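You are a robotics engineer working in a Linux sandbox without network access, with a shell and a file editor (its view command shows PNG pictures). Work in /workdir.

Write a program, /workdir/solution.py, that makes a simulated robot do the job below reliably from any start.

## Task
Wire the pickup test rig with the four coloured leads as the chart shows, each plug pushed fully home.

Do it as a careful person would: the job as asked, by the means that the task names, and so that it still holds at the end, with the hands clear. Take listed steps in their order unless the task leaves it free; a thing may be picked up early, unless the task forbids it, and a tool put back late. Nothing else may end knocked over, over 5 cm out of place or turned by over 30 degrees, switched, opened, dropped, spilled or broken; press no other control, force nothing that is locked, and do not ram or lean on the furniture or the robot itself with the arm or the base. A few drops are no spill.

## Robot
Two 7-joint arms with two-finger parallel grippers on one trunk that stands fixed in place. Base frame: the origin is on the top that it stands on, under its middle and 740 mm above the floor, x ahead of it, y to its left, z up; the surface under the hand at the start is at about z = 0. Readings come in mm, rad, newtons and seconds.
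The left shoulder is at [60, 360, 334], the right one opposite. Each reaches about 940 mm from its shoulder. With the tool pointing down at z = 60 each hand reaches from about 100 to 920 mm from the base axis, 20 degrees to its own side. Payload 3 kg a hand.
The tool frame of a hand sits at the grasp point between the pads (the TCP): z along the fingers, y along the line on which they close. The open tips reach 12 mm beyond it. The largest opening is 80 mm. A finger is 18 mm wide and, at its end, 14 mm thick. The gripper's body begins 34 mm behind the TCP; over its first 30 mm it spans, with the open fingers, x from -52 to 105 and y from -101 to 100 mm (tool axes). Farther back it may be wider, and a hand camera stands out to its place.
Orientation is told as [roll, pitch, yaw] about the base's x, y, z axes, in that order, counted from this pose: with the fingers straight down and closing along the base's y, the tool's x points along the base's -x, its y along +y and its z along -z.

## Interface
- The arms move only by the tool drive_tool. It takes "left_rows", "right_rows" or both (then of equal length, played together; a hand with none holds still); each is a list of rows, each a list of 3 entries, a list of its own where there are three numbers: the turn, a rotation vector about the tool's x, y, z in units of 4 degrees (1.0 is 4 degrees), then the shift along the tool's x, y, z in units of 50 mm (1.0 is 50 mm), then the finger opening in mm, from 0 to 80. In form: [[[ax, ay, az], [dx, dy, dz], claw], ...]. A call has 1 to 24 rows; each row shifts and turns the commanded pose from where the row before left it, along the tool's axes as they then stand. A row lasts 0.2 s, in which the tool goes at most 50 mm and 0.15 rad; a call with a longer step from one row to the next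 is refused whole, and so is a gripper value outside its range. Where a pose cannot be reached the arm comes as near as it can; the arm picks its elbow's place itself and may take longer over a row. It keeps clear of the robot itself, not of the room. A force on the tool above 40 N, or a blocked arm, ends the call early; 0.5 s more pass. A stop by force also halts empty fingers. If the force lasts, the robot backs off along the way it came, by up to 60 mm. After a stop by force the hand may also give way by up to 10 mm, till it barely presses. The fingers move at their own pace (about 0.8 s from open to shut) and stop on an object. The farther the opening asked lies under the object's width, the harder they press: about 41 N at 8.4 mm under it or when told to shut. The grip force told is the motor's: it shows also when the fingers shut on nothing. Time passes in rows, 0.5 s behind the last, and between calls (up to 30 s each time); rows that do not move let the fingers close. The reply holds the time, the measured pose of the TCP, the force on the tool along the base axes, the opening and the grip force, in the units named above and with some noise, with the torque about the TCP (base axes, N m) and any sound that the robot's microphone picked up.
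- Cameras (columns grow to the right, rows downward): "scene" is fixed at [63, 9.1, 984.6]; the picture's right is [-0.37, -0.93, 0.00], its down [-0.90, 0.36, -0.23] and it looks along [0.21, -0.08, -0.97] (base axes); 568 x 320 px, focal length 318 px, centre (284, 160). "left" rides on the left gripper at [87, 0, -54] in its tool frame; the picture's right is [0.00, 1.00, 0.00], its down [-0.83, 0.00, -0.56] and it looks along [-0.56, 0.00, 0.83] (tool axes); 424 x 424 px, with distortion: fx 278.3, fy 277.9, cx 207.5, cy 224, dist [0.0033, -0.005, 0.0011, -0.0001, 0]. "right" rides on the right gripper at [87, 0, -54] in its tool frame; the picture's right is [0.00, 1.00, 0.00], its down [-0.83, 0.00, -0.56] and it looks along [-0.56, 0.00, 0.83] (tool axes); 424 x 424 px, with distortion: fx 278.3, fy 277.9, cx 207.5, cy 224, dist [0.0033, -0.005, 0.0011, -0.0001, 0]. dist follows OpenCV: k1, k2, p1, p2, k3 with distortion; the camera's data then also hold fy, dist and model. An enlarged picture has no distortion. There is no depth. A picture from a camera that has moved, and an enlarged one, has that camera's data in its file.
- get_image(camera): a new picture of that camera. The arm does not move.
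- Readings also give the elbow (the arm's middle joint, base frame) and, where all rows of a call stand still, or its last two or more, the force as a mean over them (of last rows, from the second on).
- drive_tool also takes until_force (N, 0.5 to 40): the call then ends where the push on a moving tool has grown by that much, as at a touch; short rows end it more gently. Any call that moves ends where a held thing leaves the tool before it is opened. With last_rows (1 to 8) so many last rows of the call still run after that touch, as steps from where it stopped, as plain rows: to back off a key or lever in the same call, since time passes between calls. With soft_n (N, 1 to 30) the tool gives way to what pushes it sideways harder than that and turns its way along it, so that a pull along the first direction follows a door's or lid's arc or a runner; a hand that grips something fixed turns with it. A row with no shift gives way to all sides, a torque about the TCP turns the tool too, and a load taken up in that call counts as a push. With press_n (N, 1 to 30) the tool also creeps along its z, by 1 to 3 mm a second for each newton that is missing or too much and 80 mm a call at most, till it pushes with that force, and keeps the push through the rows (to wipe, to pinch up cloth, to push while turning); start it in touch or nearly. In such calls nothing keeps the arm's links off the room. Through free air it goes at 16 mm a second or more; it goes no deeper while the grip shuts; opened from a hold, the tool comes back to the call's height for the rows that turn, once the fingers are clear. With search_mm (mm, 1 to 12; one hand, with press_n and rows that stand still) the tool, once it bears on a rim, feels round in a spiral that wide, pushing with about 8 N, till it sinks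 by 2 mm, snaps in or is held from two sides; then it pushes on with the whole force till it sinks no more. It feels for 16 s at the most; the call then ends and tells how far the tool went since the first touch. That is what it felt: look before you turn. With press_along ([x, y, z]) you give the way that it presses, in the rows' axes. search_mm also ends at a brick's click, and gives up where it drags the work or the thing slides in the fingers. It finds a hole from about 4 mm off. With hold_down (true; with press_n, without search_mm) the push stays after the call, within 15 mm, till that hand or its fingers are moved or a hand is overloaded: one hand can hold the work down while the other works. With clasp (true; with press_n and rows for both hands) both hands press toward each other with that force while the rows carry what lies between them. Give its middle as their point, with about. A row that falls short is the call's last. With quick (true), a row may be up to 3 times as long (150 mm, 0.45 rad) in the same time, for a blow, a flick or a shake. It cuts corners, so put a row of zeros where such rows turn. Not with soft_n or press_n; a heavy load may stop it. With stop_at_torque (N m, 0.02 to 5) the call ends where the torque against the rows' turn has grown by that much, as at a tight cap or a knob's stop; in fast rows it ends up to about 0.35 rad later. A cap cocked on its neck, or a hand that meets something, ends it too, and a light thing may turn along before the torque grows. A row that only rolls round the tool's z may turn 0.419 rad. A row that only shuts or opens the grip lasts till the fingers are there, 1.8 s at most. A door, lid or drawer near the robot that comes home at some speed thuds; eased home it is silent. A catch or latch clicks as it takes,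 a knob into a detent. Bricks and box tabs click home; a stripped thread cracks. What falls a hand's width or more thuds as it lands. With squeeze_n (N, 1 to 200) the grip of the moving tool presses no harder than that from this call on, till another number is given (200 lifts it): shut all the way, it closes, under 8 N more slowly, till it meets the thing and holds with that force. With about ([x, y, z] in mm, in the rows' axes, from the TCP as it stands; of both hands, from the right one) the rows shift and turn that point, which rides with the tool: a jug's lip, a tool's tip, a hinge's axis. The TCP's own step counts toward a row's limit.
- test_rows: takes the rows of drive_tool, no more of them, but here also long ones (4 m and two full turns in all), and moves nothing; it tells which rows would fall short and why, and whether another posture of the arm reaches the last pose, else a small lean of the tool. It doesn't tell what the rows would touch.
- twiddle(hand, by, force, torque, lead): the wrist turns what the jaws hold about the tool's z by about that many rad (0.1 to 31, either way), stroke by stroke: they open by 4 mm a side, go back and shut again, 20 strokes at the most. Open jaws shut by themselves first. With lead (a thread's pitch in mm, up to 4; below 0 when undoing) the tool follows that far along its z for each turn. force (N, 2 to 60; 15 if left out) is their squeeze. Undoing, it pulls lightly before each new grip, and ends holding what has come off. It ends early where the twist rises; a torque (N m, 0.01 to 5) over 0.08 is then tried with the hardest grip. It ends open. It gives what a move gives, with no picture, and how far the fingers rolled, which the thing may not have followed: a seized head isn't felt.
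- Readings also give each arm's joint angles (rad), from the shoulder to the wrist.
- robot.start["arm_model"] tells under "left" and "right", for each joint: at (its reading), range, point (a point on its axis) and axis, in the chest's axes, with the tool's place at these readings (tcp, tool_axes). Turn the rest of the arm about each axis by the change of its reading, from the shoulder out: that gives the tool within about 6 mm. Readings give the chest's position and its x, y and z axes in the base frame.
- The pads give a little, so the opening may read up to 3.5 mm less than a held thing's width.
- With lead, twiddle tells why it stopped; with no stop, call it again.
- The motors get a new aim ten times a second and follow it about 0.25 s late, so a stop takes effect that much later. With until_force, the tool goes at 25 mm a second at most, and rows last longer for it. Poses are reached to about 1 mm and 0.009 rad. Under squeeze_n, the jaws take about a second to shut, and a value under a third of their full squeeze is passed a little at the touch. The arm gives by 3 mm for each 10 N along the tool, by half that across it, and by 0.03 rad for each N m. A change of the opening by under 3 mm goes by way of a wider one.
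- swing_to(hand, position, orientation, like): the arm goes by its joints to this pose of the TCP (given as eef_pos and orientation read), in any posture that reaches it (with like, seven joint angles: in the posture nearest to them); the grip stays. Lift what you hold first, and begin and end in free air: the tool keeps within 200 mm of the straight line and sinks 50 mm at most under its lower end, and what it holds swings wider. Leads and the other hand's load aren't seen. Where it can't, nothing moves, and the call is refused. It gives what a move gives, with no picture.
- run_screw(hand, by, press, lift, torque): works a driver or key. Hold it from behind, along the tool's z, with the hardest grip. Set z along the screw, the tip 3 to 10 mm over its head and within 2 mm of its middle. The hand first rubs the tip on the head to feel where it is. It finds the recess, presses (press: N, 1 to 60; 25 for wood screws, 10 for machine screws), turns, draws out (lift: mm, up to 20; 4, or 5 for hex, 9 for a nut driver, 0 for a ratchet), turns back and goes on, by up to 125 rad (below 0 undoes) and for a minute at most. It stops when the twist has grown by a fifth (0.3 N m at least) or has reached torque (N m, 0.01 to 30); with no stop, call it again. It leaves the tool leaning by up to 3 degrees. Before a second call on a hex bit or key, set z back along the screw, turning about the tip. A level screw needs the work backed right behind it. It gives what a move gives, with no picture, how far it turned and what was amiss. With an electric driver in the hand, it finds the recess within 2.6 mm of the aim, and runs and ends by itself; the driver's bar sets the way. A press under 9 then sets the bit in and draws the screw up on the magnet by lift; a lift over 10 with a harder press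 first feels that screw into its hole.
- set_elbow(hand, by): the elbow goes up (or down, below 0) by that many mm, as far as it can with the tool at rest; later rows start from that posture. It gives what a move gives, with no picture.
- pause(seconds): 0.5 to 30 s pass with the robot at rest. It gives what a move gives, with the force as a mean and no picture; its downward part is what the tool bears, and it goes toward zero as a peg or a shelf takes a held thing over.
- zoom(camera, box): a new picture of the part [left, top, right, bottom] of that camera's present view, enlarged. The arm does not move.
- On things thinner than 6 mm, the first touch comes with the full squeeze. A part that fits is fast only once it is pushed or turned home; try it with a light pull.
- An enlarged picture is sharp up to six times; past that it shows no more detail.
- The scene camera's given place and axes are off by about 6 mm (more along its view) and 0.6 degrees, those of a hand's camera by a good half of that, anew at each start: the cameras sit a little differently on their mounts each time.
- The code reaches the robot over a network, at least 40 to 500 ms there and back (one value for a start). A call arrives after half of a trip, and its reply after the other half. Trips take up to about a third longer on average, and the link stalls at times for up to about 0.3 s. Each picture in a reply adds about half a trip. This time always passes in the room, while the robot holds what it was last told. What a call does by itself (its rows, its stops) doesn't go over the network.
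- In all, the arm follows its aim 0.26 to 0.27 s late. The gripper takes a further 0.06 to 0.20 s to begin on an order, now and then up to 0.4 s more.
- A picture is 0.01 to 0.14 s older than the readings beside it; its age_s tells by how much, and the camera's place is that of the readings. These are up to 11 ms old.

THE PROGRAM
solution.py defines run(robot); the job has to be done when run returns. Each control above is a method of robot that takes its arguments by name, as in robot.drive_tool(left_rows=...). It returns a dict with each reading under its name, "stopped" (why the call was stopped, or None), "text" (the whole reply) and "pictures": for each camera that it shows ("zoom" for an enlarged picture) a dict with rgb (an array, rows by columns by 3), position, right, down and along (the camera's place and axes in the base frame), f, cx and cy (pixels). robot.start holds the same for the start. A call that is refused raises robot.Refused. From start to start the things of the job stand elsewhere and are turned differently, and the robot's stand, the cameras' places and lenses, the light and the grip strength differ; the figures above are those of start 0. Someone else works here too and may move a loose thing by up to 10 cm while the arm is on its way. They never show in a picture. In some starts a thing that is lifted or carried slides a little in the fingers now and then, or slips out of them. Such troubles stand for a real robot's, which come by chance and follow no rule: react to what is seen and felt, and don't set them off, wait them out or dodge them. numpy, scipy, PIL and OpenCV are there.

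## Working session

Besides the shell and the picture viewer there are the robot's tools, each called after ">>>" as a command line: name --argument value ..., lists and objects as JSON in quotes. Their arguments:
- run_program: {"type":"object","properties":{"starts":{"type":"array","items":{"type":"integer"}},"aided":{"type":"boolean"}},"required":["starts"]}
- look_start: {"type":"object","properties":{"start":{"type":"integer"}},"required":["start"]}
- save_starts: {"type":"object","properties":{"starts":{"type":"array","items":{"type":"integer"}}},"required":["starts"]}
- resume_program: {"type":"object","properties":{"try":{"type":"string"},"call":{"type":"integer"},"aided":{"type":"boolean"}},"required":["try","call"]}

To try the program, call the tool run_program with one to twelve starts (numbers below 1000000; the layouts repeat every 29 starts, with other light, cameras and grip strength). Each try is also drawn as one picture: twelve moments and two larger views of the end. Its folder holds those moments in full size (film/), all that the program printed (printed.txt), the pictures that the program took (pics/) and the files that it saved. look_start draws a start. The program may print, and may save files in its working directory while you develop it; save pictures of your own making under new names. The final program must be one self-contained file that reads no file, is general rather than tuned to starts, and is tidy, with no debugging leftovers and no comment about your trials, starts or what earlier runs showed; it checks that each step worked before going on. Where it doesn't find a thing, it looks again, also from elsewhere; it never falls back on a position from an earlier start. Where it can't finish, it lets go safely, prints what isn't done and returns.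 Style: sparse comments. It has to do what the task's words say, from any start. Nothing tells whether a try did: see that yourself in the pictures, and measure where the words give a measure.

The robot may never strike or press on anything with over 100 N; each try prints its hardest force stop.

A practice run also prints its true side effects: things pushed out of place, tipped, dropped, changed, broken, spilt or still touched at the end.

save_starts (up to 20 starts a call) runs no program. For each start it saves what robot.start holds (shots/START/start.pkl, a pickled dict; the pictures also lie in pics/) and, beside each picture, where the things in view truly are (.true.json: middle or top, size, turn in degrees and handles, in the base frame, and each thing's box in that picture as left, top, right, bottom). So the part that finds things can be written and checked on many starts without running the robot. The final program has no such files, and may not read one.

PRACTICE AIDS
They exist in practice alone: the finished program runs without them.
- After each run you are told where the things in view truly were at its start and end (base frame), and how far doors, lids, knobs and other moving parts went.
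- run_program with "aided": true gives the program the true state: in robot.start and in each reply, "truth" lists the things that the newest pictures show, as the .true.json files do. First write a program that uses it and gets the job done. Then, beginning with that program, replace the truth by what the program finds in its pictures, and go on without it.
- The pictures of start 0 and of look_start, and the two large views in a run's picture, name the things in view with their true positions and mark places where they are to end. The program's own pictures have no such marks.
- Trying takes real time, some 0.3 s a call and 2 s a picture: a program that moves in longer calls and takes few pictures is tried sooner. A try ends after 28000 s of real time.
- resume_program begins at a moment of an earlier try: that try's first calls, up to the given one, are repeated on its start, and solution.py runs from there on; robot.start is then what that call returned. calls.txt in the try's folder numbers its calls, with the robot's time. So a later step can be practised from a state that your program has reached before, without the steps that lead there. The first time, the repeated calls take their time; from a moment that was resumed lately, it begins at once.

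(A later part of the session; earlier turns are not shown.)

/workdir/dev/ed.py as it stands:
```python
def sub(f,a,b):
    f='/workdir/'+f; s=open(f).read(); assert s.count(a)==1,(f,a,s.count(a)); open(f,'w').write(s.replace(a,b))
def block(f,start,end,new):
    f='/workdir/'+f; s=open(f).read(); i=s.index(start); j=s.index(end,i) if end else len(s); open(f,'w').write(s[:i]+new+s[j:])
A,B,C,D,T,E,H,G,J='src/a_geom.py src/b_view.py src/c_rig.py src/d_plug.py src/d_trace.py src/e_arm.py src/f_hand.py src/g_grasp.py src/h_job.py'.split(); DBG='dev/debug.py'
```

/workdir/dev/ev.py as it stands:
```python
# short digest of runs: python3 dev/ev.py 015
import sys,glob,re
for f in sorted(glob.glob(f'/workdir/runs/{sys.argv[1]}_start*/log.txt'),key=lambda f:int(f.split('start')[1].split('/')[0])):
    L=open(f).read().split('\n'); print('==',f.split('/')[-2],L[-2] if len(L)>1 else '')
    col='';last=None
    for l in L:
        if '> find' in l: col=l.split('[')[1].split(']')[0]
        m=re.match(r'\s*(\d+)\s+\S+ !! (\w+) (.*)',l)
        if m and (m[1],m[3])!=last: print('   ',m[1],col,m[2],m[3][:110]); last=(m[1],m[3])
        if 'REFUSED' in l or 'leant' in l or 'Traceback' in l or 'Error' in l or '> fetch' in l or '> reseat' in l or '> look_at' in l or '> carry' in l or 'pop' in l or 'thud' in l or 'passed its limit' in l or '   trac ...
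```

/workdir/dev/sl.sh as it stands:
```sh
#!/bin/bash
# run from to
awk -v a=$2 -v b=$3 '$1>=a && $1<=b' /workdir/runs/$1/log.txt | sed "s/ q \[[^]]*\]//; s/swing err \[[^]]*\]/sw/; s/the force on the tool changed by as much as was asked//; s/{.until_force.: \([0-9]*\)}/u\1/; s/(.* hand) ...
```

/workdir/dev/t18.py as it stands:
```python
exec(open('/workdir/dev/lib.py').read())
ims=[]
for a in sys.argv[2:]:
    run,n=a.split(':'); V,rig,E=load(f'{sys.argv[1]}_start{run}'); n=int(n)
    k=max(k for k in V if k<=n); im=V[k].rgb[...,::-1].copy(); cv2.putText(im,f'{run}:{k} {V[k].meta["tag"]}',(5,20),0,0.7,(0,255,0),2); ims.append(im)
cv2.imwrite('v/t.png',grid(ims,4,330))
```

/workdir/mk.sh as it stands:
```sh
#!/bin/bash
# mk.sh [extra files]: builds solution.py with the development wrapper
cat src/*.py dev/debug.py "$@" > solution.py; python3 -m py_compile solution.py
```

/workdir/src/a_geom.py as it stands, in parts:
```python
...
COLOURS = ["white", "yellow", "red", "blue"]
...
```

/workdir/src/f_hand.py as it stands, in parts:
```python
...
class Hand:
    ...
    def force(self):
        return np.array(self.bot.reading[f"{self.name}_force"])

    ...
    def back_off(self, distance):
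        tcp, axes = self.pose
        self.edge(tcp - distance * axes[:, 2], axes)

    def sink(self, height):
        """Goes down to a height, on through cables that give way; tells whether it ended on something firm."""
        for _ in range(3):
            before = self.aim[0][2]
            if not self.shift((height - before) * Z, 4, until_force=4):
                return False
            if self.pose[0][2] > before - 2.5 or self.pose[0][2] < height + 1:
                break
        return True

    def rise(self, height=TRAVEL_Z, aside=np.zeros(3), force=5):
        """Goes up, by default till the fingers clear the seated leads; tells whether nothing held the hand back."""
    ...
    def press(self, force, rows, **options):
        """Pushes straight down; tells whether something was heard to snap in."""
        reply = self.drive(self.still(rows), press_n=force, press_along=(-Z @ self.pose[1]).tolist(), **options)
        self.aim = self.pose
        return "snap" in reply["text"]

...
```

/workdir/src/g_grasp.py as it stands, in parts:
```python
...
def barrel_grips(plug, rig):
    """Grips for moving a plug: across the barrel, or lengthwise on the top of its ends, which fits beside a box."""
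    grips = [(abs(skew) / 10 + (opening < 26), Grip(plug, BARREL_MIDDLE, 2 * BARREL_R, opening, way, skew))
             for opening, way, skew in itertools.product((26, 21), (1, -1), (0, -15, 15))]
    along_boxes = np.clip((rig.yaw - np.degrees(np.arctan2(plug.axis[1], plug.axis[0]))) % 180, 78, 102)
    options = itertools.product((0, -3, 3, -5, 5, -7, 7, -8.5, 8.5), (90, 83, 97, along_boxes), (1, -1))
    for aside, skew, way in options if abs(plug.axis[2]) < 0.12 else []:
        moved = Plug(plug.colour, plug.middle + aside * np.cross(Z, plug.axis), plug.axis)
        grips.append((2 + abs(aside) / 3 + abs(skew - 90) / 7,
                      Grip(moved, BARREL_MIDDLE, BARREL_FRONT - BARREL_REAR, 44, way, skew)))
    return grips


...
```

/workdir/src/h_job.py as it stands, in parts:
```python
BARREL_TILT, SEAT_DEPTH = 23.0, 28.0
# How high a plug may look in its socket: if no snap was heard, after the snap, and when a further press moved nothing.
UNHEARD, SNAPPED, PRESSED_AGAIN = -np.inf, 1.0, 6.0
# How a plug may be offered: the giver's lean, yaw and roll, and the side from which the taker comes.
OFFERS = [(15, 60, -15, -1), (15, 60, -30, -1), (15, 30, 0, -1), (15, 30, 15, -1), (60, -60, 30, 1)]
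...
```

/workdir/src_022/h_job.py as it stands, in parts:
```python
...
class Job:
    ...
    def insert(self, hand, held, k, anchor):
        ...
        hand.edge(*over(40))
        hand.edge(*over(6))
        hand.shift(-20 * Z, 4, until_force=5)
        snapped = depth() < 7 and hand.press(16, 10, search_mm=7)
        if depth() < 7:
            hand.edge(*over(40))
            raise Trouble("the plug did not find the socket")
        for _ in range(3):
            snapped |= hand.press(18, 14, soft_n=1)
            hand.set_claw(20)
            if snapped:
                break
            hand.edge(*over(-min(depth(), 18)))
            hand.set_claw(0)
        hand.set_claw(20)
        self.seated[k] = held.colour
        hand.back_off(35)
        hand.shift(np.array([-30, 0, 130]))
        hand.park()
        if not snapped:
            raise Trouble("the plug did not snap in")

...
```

```bash
cd /workdir && python3 dev/ev.py 035 | cut -c1-130 | grep -v "> fetch\|> carry\|look_at" | sed -n '/start1015/,$p' | head -30; grep -h -B1 -A9 "> close_on" runs/035_start1007/log.txt | awk '$1>=112 && $1<=122' | sed "s/ q \[[^]]*\]//; s/swing err \[[^]]*\]/sw/; s/  */ /g" | cut -c1-120; dev/sl.sh 035_start1001 335 343 | cut -c1-130
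```

```text
== 035_start1015 628 1320.8 real 1808
   * white 151 279.2  ([  0. ,   0. , -61.9]), 2.5)> <white [ 284.7 -230.6    7. ] [-0.486  0.874  0.   ] 0.62> [-35.   80.6   0. 
   * white 155 295.5  force': 5} [ 287.9 -237.1  204.5] F [ 0.7 -0.7 -0.6] g 12.8 q [ 1.3  0.4 -0.1  1.8  0.   0.9  0.1] heard: th
    177 white look_again there is no room for the fingers
    179 white wire there is no room for the fingers
   * white 207 401.8  ([   0.,    0., -146.]), 6.0)> <white [ 251.6 -163.7    7. ] [-0.548  0.836  0.   ] 0.85> [ -2.  -61.3   0. 
    210 white take the fingers did not get hold of the lead
    212 white carry the fingers did not get hold of the lead
   * white 239 456.8  239 456.8    trace 222 [ 272.6 -194.2    5.9] [ 298.8 -366.7   25.9] [ 6.  4.  3.  4.  4.  4.  2. 22.]
   * white 239 456.8  ([  0. ,   0. , -59.8]), 1.0)> <white [ 251.9 -164.     7. ] [-0.538  0.843  0.   ] 0.86> [ -2.2 -61.    0. 
   * red 446 922.7  446 922.7 > reseat [1]
   * red 483 1002.5 483 1002.5 > reseat [1]
   * red 489 1016.1  [0.6 0.4 0.2] [409.9  90.4 111.2] F [-0.1 -0.5  0.8] g 13.0 q [ 0.8  0.5 -0.   1.9  0.4  1.   0.6] heard: pop
== 035_start1016 495 872.9 real 1418
    212 yellow take the fingers did not get hold of the lead
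    214 yellow wire the fingers did not get hold of the lead
   * yellow 243 404.2  ay([  0. ,   0. , -18.9]), 2.9)> <yellow [340.3 -12.2   7. ] [-0.335 -0.942  0.   ] 0.84> [-90.6  12.2   0.
   * yellow 318 555.2  318 555.2 > reseat [5]
== 035_start1017 523 1007.3 real 1474
   * white  89 175.8    0. ,    0. , -167.4]), 3.9)> <white [ 353.2 -175.6    7. ] [-0.155  0.988  0.   ] 0.85> [-53.6  25.6   0. 
   * yellow 206 392.8  ay([  0. ,   0. , 173.7]), 6.3)> <yellow [356.8 -31.3   7. ] [-0.302 -0.953  0.   ] 0.88> [-57.1 -18.7   0.
    212 yellow carry the lead slipped out
   * yellow 240 445.8  ay([  0. ,   0. , 171.7]), 6.8)> <yellow [356.5 -31.1   7. ] [-0.342 -0.94   0.   ] 0.77> [-56.8 -18.9   0.
    244 yellow take the fingers did not get hold of the lead
    246 yellow carry the fingers did not get hold of the lead
   * yellow 268 489.6  268 489.6    trace 222 [373.5   3.7   4.7] [310.4 179.3  24.9] [ 5.  5.  7. 13. 21. 27. 29. 26.]
   * yellow 268 489.6  y([  0. ,   0. , -49.5]), 11.5)> <yellow [356.8 -30.3   7. ] [-0.392 -0.92   0.   ] 0.75> [-57.1 -69.7   0.
    305 yellow take the fingers did not get hold of the lead
    307 yellow wire the fingers did not get hold of the lead
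== 035_start1018 377 754.7 real 1169
112 190.2 . r 1 [314.8 -40.9 121. ] F [-0.6 0.6 -0.2] g 19.9
112 190.2 > close_on [<G right [315.6 -41.7 13.4] (6.4, 0, 20.0, array([ 0. , 0. , 92.9]), 1.2)> [315.6 -41.7 13.4]]
113 191.5 . r 0 sw [314.8 -41.9 60.2] F [ 0.2 0.2 -0.3] g 19.9
114 194.5 . r 12 {'until_force': 4} [315.1 -41.1 19.2] F [0.8 1.1 0.3] g 19.9 stopped in row 12 (right hand): the force 
115 195.7 . r 2 {'until_force': 4} [315.8 -41.6 18.9] F [-0.4 0.1 0.3] g 19.9 stopped in row 2 (right hand): the force o
116 196.5 . r 1 [315.5 -41.6 19.9] F [0.2 1.5 0.2] g 19.9
116 196.5 < close_on False
117 201.3 . r 9 {'until_force': 5} [318.7 -74.9 118.6] F [ 0.4 -0.1 0.3] g 19.9
117 201.3 > close_on [<G right [315.6 -41.7 13.4] (6.4, 0, 20.0, array([ 0. , 0. , 92.9]), 1.2)> [317.3 -75.7 13.4]]
118 202.5 . r 0 sw [317.6 -75.7 59.7] F [0.8 0.2 0.1] g 19.9
119 205.2 . r 12 {'until_force': 4} [317.1 -76.7 26.2] F [-0.1 0.1 1.3] g 19.9 stopped in row 10 (right hand): the force
120 206.3 . r 4 {'until_force': 4} [317.4 -76.5 26.2] F [0.3 0. 1. ] g 19.9 stopped in row 2 (right hand): the force on 
121 207.1 . r 1 [317.1 -75.5 27.1] F [-0.2 0.1 -0.6] g 19.9
121 207.1 < close_on False
121 207.1 !! take the fingers did not get hold of the lead
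335 607.2 . r 7 u11 [340.7 18.5 205.7] F [0.1 0. 0.6] g 5.7
335 607.2 > hand_over [right <yellow [-25.2 0. 5.9] [ 1. -0. 0.005] 0.90> -65.6]
336 609.2 . r 0 sw [279.3 -0.1 235. ] F [-0.3 0.5 -0.9] g 5.7
337 611.8 . l 0 sw [359.9 74.4 250.1] F [-0.4 -0.7 0.2] g 80.0
338 613.8 . l 1 [359.7 74.8 250.2] F [-1. 0.2 0.5] g 38.0
339 614.9 . l 0 sw [335.3 58.4 246.2] F [0.1 0.6 0.8] g 38.0
340 616.8 . l 8 u8 [322.7 51.2 243.5] F [ 2.4 3.9 -0.4] g 37.6 stopped in row 6 
341 617.9 . l 1 [322.7 51.2 243.4] F [2.1 3.8 0.2] g 37.6
342 619.5 . l 4 [387.3 94. 254.4] F [-0.2 0. 0.4] g 38.0
342 619.5 !! hand_over the plug was not handed over
```

```bash
cd /workdir && grep "height yellow 90" runs/035_start1015/log.txt | awk '{printf "%s:%s%s ", $1,$6,$7}'; echo; dev/sl.sh 035_start1015 446 460 | grep -v "height\|look" | cut -c1-125 | head -24; dev/sl.sh 035_start1015 483 489 | grep -v "height\|look" | cut -c1-125; python3 dev/t18.py 035 1015:1 2>&1 | tail -1; ls runs/035_start1015
```

```text
336:5.1[51.0] 339:-1.8[51.0] 382:5.6[51.0] 385:-1.8[51.0] 432:4.8[51.0] 435:19.5[51.0] 467:4.1[51.0] 470:None[51.0] 472:-3.0[51.0] 513:4.8[51.0] 516:None[51.0] 518:-2.8[51.0] 564:3.8[51.0] 567:-1.0[51.0] 614:4.1[51.0] 617:-1.0[51.0] 
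446 922.7 seated [1, 3, 4, 5, 6, 7] {1: np.float64(19.48164012367353)}
446 922.7 > reseat [1]
447 928.1 . l 0 sw [423.3 89.9 230.8] F [-0.2 0.1 -0.4] g 80.1
448 929.8 . l 1 [423.2 89.9 230.7] F [-0.5 0. -0.3] g 24.0
449 931.2 . l 0 sw [423. 90.1 121.1] F [ 0.1 -0.9 0.4] g 24.0
450 933.5 . l 7 u8 [409.8 89.3 88.5] F [ 0.5 0. -0.3] g 24.0
451 935.0 . l 1 [410.1 89.8 88.7] F [-0.2 -0.3 1.2] g 12.2
451 935.0 > push_home [left <yellow [-7. 0. 16.6] [-0.391 0. 0.921] 0.00> 1]
452 938.7 . l 14 {'press_n': 18, 'soft_n': 1} [410.6 89.8 87.4] F [-0.3 -0.7 17.7] g 12.2
453 940.4 . l 1 [410.5 89.9 87.3] F [0.7 0.3 0. ] g 19.9
454 941.5 . l 0 sw [409.1 89.6 87.4] F [-0.2 -0.5 -0.2] g 19.9
455 943.0 . l 1 [409.1 89.5 87.3] F [-1. -0.6 -0.5] g 12.3
456 946.7 . l 14 {'press_n': 18, 'soft_n': 1} [409.3 89.9 86.9] F [-0.3 2. 18.3] g 11.5
457 948.4 . l 1 [409.1 90.1 87. ] F [ 0.3 -0.6 0.1] g 19.6
458 949.5 . l 0 sw [409.1 90. 87.1] F [-0.3 -0.2 -0.1] g 19.6
459 950.9 . l 1 [409.1 90. 87.1] F [ 0. -0.4 -0.4] g 11.6
460 954.6 . l 14 {'press_n': 18, 'soft_n': 1} [409.1 90. 87. ] F [ 0.4 0.6 17.6] g 11.6
483 1002.5 seated [1, 3, 4, 5, 6, 7] {1: np.float64(-3.01111671836513)}
483 1002.5 > reseat [1]
484 1008.2 . r 0 sw [423. 90.7 216. ] F [ 0.3 -0.5 1.3] g 80.1
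485 1010.0 . r 1 [423.2 90.4 216.2] F [-0.8 -0.5 0.4] g 24.5
486 1011.3 . r 0 sw [423.5 89.9 106.2] F [ 0.9 0.5 -1.1] g 24.5
487 1013.6 . r 7 u8 [409.4 90.3 73.7] F [-0.3 0.3 0.6] g 24.5
488 1014.9 . r 1 [409.3 90.2 73.5] F [-0.7 0. 1.2] g 13.0
488 1014.9 > rake [right <yellow [-7. 0. 16.6] [-0.391 0. 0.921] 0.00> 1]
489 1016.1 . r 0 sw [409.9 90.4 111.2] F [-0.1 -0.5 0.8] g 13.0 heard: pop
ValueError: max() iterable argument is empty
calls.txt
dbg.pkl
film.png
log.txt
printed.txt
solution.py
```

```bash
cd /workdir && python3 - <<'EOF'
exec(open('dev/ed.py').read())
sub(G, '% 180, 78, 102)', '% 180, 82, 98)')
sub(J, '''# How high a plug may look in its socket: if no snap was heard, after the snap, and when a further press moved nothing.
UNHEARD, SNAPPED, PRESSED_AGAIN = -np.inf, 1.0, 6.0
''', '''# How high a plug may look in its socket: if no snap was heard, if the hand tugged at its cable on leaving,
# after the snap, and when a further press moved nothing.
UNHEARD, TUGGED, SNAPPED, PRESSED_AGAIN = -np.inf, -50.0, 1.0, 6.0
''')
sub(J, '''            snapped |= hand.press(18, 14, soft_n=1)
''', '''            for _ in range(3):
                snapped |= hand.press(18, 14, soft_n=1)
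                if hand.force[2] > 15:
                    break
''')
sub(J, '''        hand.back_off(35)
        hand.rise(aside=-25 * X)
''', '''        hand.back_off(35)
        if hand.force[2] < -4 or not hand.rise(aside=-25 * X):
            self.tolerance[k] = min(self.tolerance[k], TUGGED)
''')
EOF
cat > dev/x5.py <<'EOF'
COLOURS[:] = ["blue", "white", "red", "yellow"]
EOF
./mk.sh dev/x5.py
```

```text
(no output)
```

>>> run_program --starts '[1020,1021,1022,1023,1024,1025,1026,1027]' --aided true

```text
start 1020: the program ran to its end; ended at 2279 s after 1595 calls; force stops 2, the hardest at 54 N; side effects: none; picture: runs/036_start1020/film.png
truly, at the start (base frame, mm): red patch lead middle [127.0, 74.0, 3.0]; red jack plug middle [175.0, -54.0, 7.0], turned -144.0 degrees; red jack plug middle [210.0, -35.0, 7.0], turned 6.0 degrees; yellow patch lead middle [325.0, 162.0, 3.0]; yellow jack plug middle [320.0, 25.0, 7.0], turned -167.0 degrees; yellow jack plug middle [360.0, 29.0, 7.0], turned -161.0 degrees; blue patch lead middle [299.0, -324.0, 5.0]; blue jack plug middle [207.0, -224.0, 7.0], turned -159.0 degrees; blue jack plug middle [234.0, -204.0, 7.0], turned -157.0 degrees; white patch lead middle [276.0, -254.0, 4.0]; white jack plug middle [301.0, -118.0, 7.0], turned 162.0 degrees; white jack plug middle [340.0, -134.0, 7.0], turned 162.0 degrees; wiring chart middle [620.0, -62.0, 133.0], turned -87.0 degrees
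truly, at the end (base frame, mm): red patch lead middle [450.0, 3.0, 75.0]; red jack plug middle [410.0, 150.0, 51.0], turned -85.0 degrees; red jack plug middle [410.0, -109.0, 51.0], turned -41.0 degrees; yellow patch lead middle [368.0, -28.0, 106.0]; yellow jack plug middle [410.0, 90.0, 51.0], turned 95.0 degrees; yellow jack plug middle [410.0, -151.0, 51.0], turned 140.0 degrees; blue patch lead middle [345.0, -25.0, 50.0]; blue jack plug middle [410.0, -67.0, 52.0], turned 90.0 degrees; blue jack plug middle [410.0, 30.0, 51.0], turned 4.0 degrees; white patch lead middle [348.0, -81.0, 44.0]; white jack plug middle [333.0, -38.0, 18.0], turned -69.0 degrees; white jack plug middle [410.0, -193.0, 51.0], turned -74.0 degrees
Not done: the white plug in meter IN.
{'white': 27, 4: 3, 'yellow': 1, 2: 1}

start 1021: the program ran to its end; ended at 817 s after 474 calls; force stops 0; side effects: none; picture: runs/036_start1021/film.png
truly, at the start (base frame, mm): red patch lead middle [234.0, 66.0, 3.0]; red jack plug middle [205.0, -68.0, 7.0], turned -177.0 degrees; red jack plug middle [245.0, -71.0, 7.0], turned -27.0 degrees; yellow patch lead middle [320.0, 117.0, 3.0]; yellow jack plug middle [309.0, -19.0, 7.0], turned -169.0 degrees; yellow jack plug middle [349.0, -17.0, 7.0], turned -163.0 degrees; blue patch lead middle [238.0, -430.0, 3.0]; blue jack plug middle [229.0, -294.0, 7.0], turned -13.0 degrees; blue jack plug middle [269.0, -297.0, 7.0], turned -19.0 degrees; white patch lead middle [320.0, -344.0, 3.0]; white jack plug middle [304.0, -208.0, 7.0], turned -10.0 degrees; white jack plug middle [344.0, -209.0, 7.0], turned -10.0 degrees; wiring chart middle [621.0, -17.0, 133.0], turned -94.0 degrees
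truly, at the end (base frame, mm): red patch lead middle [444.0, -53.0, 76.0]; red jack plug middle [410.0, 100.0, 51.0], turned -89.0 degrees; red jack plug middle [410.0, -159.0, 51.0], turned -50.0 degrees; yellow patch lead middle [384.0, -76.0, 143.0]; yellow jack plug middle [410.0, 40.0, 51.0], turned 97.0 degrees; yellow jack plug middle [410.0, -201.0, 51.0], turned 144.0 degrees; blue patch lead middle [354.0, -102.0, 63.0]; blue jack plug middle [410.0, -20.0, 51.0], turned 117.0 degrees; blue jack plug middle [410.0, -117.0, 51.0], turned 91.0 degrees; white patch lead middle [344.0, -312.0, 111.0]; white jack plug middle [410.0, -340.0, 51.0], turned 91.0 degrees; white jack plug middle [410.0, -243.0, 51.0], turned 84.0 degrees
All plugs are home.
{'blue': 1, 4: 1, 'yellow': 1}

start 1022: the program ran to its end; ended at 1167 s after 721 calls; force stops 0; side effects: none; picture: runs/036_start1022/film.png
truly, at the start (base frame, mm): red patch lead middle [63.0, 94.0, 3.0]; red jack plug middle [110.0, -35.0, 7.0], turned -145.0 degrees; red jack plug middle [145.0, -16.0, 7.0], turned 5.0 degrees; yellow patch lead middle [198.0, 126.0, 3.0]; yellow jack plug middle [257.0, 3.0, 7.0], turned -139.0 degrees; yellow jack plug middle [290.0, 25.0, 7.0], turned -133.0 degrees; blue patch lead middle [194.0, -340.0, 3.0]; blue jack plug middle [176.0, -204.0, 7.0], turned -9.0 degrees; blue jack plug middle [216.0, -204.0, 7.0], turned -15.0 degrees; white patch lead middle [268.0, -308.0, 3.0]; white jack plug middle [264.0, -171.0, 7.0], turned -14.0 degrees; white jack plug middle [304.0, -176.0, 7.0], turned -14.0 degrees; wiring chart middle [547.0, -165.0, 133.0], turned -95.0 degrees
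truly, at the end (base frame, mm): red patch lead middle [316.0, 15.0, 69.0]; red jack plug middle [360.0, -109.0, 51.0], turned 24.0 degrees; red jack plug middle [360.0, 150.0, 51.0], turned -88.0 degrees; yellow patch lead middle [326.0, -26.0, 125.0]; yellow jack plug middle [360.0, 90.0, 51.0], turned 90.0 degrees; yellow jack plug middle [360.0, -151.0, 51.0], turned 94.0 degrees; blue patch lead middle [317.0, -58.0, 63.0]; blue jack plug middle [360.0, 30.0, 51.0], turned 127.0 degrees; blue jack plug middle [360.0, -67.0, 51.0], turned 97.0 degrees; white patch lead middle [295.0, -259.0, 129.0]; white jack plug middle [360.0, -290.0, 51.0], turned 89.0 degrees; white jack plug middle [360.0, -193.0, 51.0], turned 45.0 degrees
All plugs are home.
{'white': 1, 'red': 1, 'yellow': 8}

start 1023: the program ran to its end; ended at 807 s after 540 calls; force stops 0; side effects: none; picture: runs/036_start1023/film.png
truly, at the start (base frame, mm): red patch lead middle [238.0, 119.0, 3.0]; red jack plug middle [173.0, -1.0, 7.0], turned 167.0 degrees; red jack plug middle [210.0, -15.0, 7.0], turned -43.0 degrees; yellow patch lead middle [326.0, 111.0, 3.0]; yellow jack plug middle [286.0, -20.0, 7.0], turned 178.0 degrees; yellow jack plug middle [325.0, -26.0, 7.0], turned -176.0 degrees; blue patch lead middle [230.0, -289.0, 4.0]; blue jack plug middle [214.0, -157.0, 7.0], turned -11.0 degrees; blue jack plug middle [258.0, -151.0, 7.0], turned 1.0 degrees; white patch lead middle [241.0, -308.0, 5.0]; white jack plug middle [309.0, -189.0, 7.0], turned 99.0 degrees; white jack plug middle [341.0, -215.0, 7.0], turned 143.0 degrees; wiring chart middle [612.0, -139.0, 133.0], turned -94.0 degrees
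truly, at the end (base frame, mm): red patch lead middle [367.0, 29.0, 87.0]; red jack plug middle [410.0, -109.0, 51.0], turned 4.0 degrees; red jack plug middle [410.0, 150.0, 51.0], turned 88.0 degrees; yellow patch lead middle [360.0, -19.0, 113.0]; yellow jack plug middle [410.0, -151.0, 51.0], turned 14.0 degrees; yellow jack plug middle [410.0, 90.0, 51.0], turned 77.0 degrees; blue patch lead middle [347.0, -53.0, 61.0]; blue jack plug middle [410.0, -67.0, 51.0], turned 80.0 degrees; blue jack plug middle [410.0, 30.0, 51.0], turned 2.0 degrees; white patch lead middle [389.0, -212.0, 76.0]; white jack plug middle [410.0, -290.0, 51.0], turned -2.0 degrees; white jack plug middle [410.0, -193.0, 51.0], turned 14.0 degrees
All plugs are home.
{'white': 4}

start 1024: the program ran to its end; ended at 703 s after 477 calls; force stops 0; side effects: none; picture: runs/036_start1024/film.png
truly, at the start (base frame, mm): red patch lead middle [267.0, 152.0, 4.0]; red jack plug middle [214.0, 21.0, 7.0], turned -22.0 degrees; red jack plug middle [255.0, 20.0, 7.0], turned -17.0 degrees; yellow patch lead middle [320.0, 95.0, 8.0]; yellow jack plug middle [300.0, -37.0, 7.0], turned -6.0 degrees; yellow jack plug middle [339.0, -42.0, 7.0], turned 3.0 degrees; blue patch lead middle [248.0, -346.0, 3.0]; blue jack plug middle [201.0, -218.0, 7.0], turned 3.0 degrees; blue jack plug middle [240.0, -209.0, 7.0], turned -3.0 degrees; white patch lead middle [319.0, -310.0, 3.0]; white jack plug middle [285.0, -178.0, 7.0], turned -2.0 degrees; white jack plug middle [325.0, -173.0, 7.0], turned -2.0 degrees; wiring chart middle [626.0, -42.0, 133.0], turned -91.0 degrees; pickup cover middle [385.0, 355.0, 17.0], turned -90.0 degrees
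truly, at the end (base frame, mm): red patch lead middle [390.0, 21.0, 112.0]; red jack plug middle [410.0, -109.0, 51.0], turned 9.0 degrees; red jack plug middle [410.0, 150.0, 51.0], turned 88.0 degrees; yellow patch lead middle [387.0, -10.0, 117.0]; yellow jack plug middle [410.0, -151.0, 51.0], turned -177.0 degrees; yellow jack plug middle [410.0, 90.0, 51.0], turned -159.0 degrees; blue patch lead middle [344.0, -50.0, 73.0]; blue jack plug middle [410.0, 30.0, 51.0], turned 128.0 degrees; blue jack plug middle [410.0, -67.0, 51.0], turned 88.0 degrees; white patch lead middle [348.0, -275.0, 103.0]; white jack plug middle [410.0, -193.0, 51.0], turned 172.0 degrees; white jack plug middle [410.0, -290.0, 51.0], turned 89.0 degrees
All plugs are home.
{'yellow': 3}

start 1025: the program ran to its end; ended at 611 s after 387 calls; force stops 0; side effects: none; picture: runs/036_start1025/film.png
truly, at the start (base frame, mm): red patch lead middle [274.0, 172.0, 3.0]; red jack plug middle [206.0, 54.0, 7.0], turned 167.0 degrees; red jack plug middle [243.0, 39.0, 7.0], turned -47.0 degrees; yellow patch lead middle [351.0, 110.0, 3.0]; yellow jack plug middle [322.0, -15.0, 7.0], turned 165.0 degrees; yellow jack plug middle [359.0, -28.0, 7.0], turned -37.0 degrees; blue patch lead middle [229.0, -340.0, 3.0]; blue jack plug middle [178.0, -212.0, 7.0], turned 5.0 degrees; blue jack plug middle [217.0, -203.0, 7.0], turned -1.0 degrees; white patch lead middle [332.0, -296.0, 3.0]; white jack plug middle [297.0, -168.0, 7.0], turned 11.0 degrees; white jack plug middle [336.0, -158.0, 7.0], turned 10.0 degrees; wiring chart middle [627.0, -77.0, 133.0], turned -92.0 degrees; pickup cover middle [385.0, 355.0, 17.0], turned -90.0 degrees; pole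 piece board middle [325.0, 355.0, 7.0], turned -90.0 degrees
truly, at the end (base frame, mm): red patch lead middle [351.0, 30.0, 88.0]; red jack plug middle [410.0, -109.0, 51.0], turned 25.0 degrees; red jack plug middle [410.0, 150.0, 51.0], turned 86.0 degrees; yellow patch lead middle [371.0, -21.0, 119.0]; yellow jack plug middle [410.0, 90.0, 51.0], turned 86.0 degrees; yellow jack plug middle [410.0, -151.0, 51.0], turned 138.0 degrees; blue patch lead middle [341.0, -40.0, 70.0]; blue jack plug middle [410.0, 30.0, 51.0], turned 117.0 degrees; blue jack plug middle [410.0, -67.0, 51.0], turned 85.0 degrees; white patch lead middle [343.0, -265.0, 104.0]; white jack plug middle [410.0, -193.0, 51.0], turned 175.0 degrees; white jack plug middle [410.0, -290.0, 51.0], turned 89.0 degrees
All plugs are home.
{'yellow': 1}

start 1026: the program ran to its end; ended at 956 s after 692 calls; force stops 0; side effects: none; picture: runs/036_start1026/film.png
truly, at the start (base frame, mm): red patch lead middle [231.0, 106.0, 3.0]; red jack plug middle [198.0, -26.0, 7.0], turned -179.0 degrees; red jack plug middle [238.0, -30.0, 7.0], turned -29.0 degrees; yellow patch lead middle [342.0, 147.0, 3.0]; yellow jack plug middle [318.0, 12.0, 7.0], turned -175.0 degrees; yellow jack plug middle [358.0, 11.0, 7.0], turned -168.0 degrees; blue patch lead middle [278.0, -392.0, 3.0]; blue jack plug middle [225.0, -266.0, 7.0], turned 6.0 degrees; blue jack plug middle [264.0, -256.0, 7.0], turned -13.0 degrees; white patch lead middle [303.0, -276.0, 3.0]; white jack plug middle [303.0, -141.0, 7.0], turned -35.0 degrees; white jack plug middle [337.0, -162.0, 7.0], turned -41.0 degrees; wiring chart middle [615.0, -126.0, 133.0], turned -89.0 degrees; pickup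 cover middle [385.0, 355.0, 17.0], turned -90.0 degrees
truly, at the end (base frame, mm): red patch lead middle [375.0, 27.0, 92.0]; red jack plug middle [410.0, 150.0, 51.0], turned 90.0 degrees; red jack plug middle [410.0, -109.0, 51.0], turned 96.0 degrees; yellow patch lead middle [359.0, -36.0, 91.0]; yellow jack plug middle [410.0, 90.0, 51.0], turned 87.0 degrees; yellow jack plug middle [410.0, -151.0, 51.0], turned 49.0 degrees; blue patch lead middle [353.0, -31.0, 58.0]; blue jack plug middle [410.0, -67.0, 51.0], turned 91.0 degrees; blue jack plug middle [410.0, 30.0, 51.0], turned 11.0 degrees; white patch lead middle [460.0, -274.0, 70.0]; white jack plug middle [410.0, -193.0, 51.0], turned 87.0 degrees; white jack plug middle [410.0, -290.0, 51.0], turned 79.0 degrees
All plugs are home.
{'blue': 2, 'white': 1, 7: 1, 'yellow': 6}

start 1027: the program ran to its end; ended at 1109 s after 719 calls; force stops 1, the hardest at 43 N; side effects: none; picture: runs/036_start1027/film.png
truly, at the start (base frame, mm): red patch lead middle [225.0, 109.0, 3.0]; red jack plug middle [178.0, -20.0, 7.0], turned 175.0 degrees; red jack plug middle [217.0, -28.0, 7.0], turned -35.0 degrees; yellow patch lead middle [353.0, 129.0, 3.0]; yellow jack plug middle [329.0, -3.0, 7.0], turned 175.0 degrees; yellow jack plug middle [369.0, -9.0, 7.0], turned -179.0 degrees; blue patch lead middle [227.0, -295.0, 3.0]; blue jack plug middle [214.0, -159.0, 7.0], turned -11.0 degrees; blue jack plug middle [254.0, -161.0, 7.0], turned -17.0 degrees; white patch lead middle [351.0, -358.0, 3.0]; white jack plug middle [308.0, -228.0, 7.0], turned 2.0 degrees; white jack plug middle [348.0, -221.0, 7.0], turned 2.0 degrees; wiring chart middle [628.0, -66.0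, 133.0], turned -91.0 degrees; pickup cover middle [385.0, 355.0, 17.0], turned -90.0 degrees
truly, at the end (base frame, mm): red patch lead middle [367.0, 16.0, 96.0]; red jack plug middle [410.0, -109.0, 51.0], turned 11.0 degrees; red jack plug middle [410.0, 150.0, 51.0], turned 89.0 degrees; yellow patch lead middle [385.0, -30.0, 134.0]; yellow jack plug middle [410.0, 90.0, 51.0], turned 88.0 degrees; yellow jack plug middle [410.0, -151.0, 51.0], turned 122.0 degrees; blue patch lead middle [353.0, -24.0, 125.0]; blue jack plug middle [410.0, 30.0, 51.0], turned 126.0 degrees; blue jack plug middle [410.0, -67.0, 51.0], turned 91.0 degrees; white patch lead middle [349.0, -257.0, 139.0]; white jack plug middle [410.0, -290.0, 51.0], turned 88.0 degrees; white jack plug middle [410.0, -193.0, 51.0], turned 44.0 degrees
All plugs are home.
{'white': 1, 'yellow': 9}
```

```bash
cd /workdir; ls; wc -l src/*.py
```

```text
__pycache__
dev
final_030.py
mk.sh
pics
runs
shots
solution.py
src
src_022
src_023
src_024
src_029
src_030
start0
v
  104 src/a_geom.py
   86 src/b_view.py
   94 src/c_rig.py
   72 src/d_chart.py
  186 src/d_plug.py
   31 src/d_trace.py
  110 src/e_arm.py
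  277 src/f_hand.py
  114 src/g_grasp.py
  590 src/h_job.py
 1664 total
```

```bash
cd /workdir; grep -n "passed its limit" runs/036_start102[07]/log.txt | cut -c1-260; ls runs | tail -12
```

```text
runs/036_start1020/log.txt:268:182 340.3      . l 0 swing err [ 42.9  43.9 -38.5] [ 282.4 -106.1  196.5] F [ 11.   12.7 -11.2] g 5.5 q [0.9 0.1 0.2 2.4 0.1 0.6 0.2] stopped (left hand): the force on the tool passed its limit at 48 N (the readings are from afte
runs/036_start1020/log.txt:269:182 340.3 !! hand_over the left hand was stopped: stopped (left hand): the force on the tool passed its limit at 48 N (the readings are from after the stop); the commanded pose is now the measured one
runs/036_start1020/log.txt:270:184 340.3 !! wire the left hand was stopped: stopped (left hand): the force on the tool passed its limit at 48 N (the readings are from after the stop); the commanded pose is now the measured one
runs/036_start1020/log.txt:1778:1176 1766.6      . r 0 swing err [ 26.2  -0.7 -23.1] [305.7 -50.7 211.9] F [ 10.    7.2 -11.4] g 3.9 q [ 0.8 -0.3  0.2  2.7 -0.2  0.6  0.6] stopped (right hand): the force on the tool passed its limit at 54 N (the readings are f
runs/036_start1020/log.txt:1779:1176 1766.6 !! hand_over the right hand was stopped: stopped (right hand): the force on the tool passed its limit at 54 N (the readings are from after the stop); the commanded pose is now the measured one
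runs/036_start1020/log.txt:1780:1178 1766.6 !! wire the right hand was stopped: stopped (right hand): the force on the tool passed its limit at 54 N (the readings are from after the stop); the commanded pose is now the measured one
runs/036_start1027/log.txt:1119:662 1005.1      . r 0 swing err [  9.8  -4.5 -11.3] [249.4 -54.5 223.7] F [-0.5  0.  -0.1] g 4.7 q [ 1.2 -0.3  0.   2.7 -0.7  1.   1.1] stopped (right hand): the force on the tool passed its limit at 43 N (the readings are from 
runs/036_start1027/log.txt:1120:662 1005.1 !! hand_over the right hand was stopped: stopped (right hand): the force on the tool passed its limit at 43 N (the readings are from after the stop); the commanded pose is now the measured one
runs/036_start1027/log.txt:1121:664 1005.1 !! wire the right hand was stopped: stopped (right hand): the force on the tool passed its limit at 43 N (the readings are from after the stop); the commanded pose is now the measured one
035_start1016
035_start1017
035_start1018
035_start1019
036_start1020
036_start1021
036_start1022
036_start1023
036_start1024
036_start1025
036_start1026
036_start1027
```

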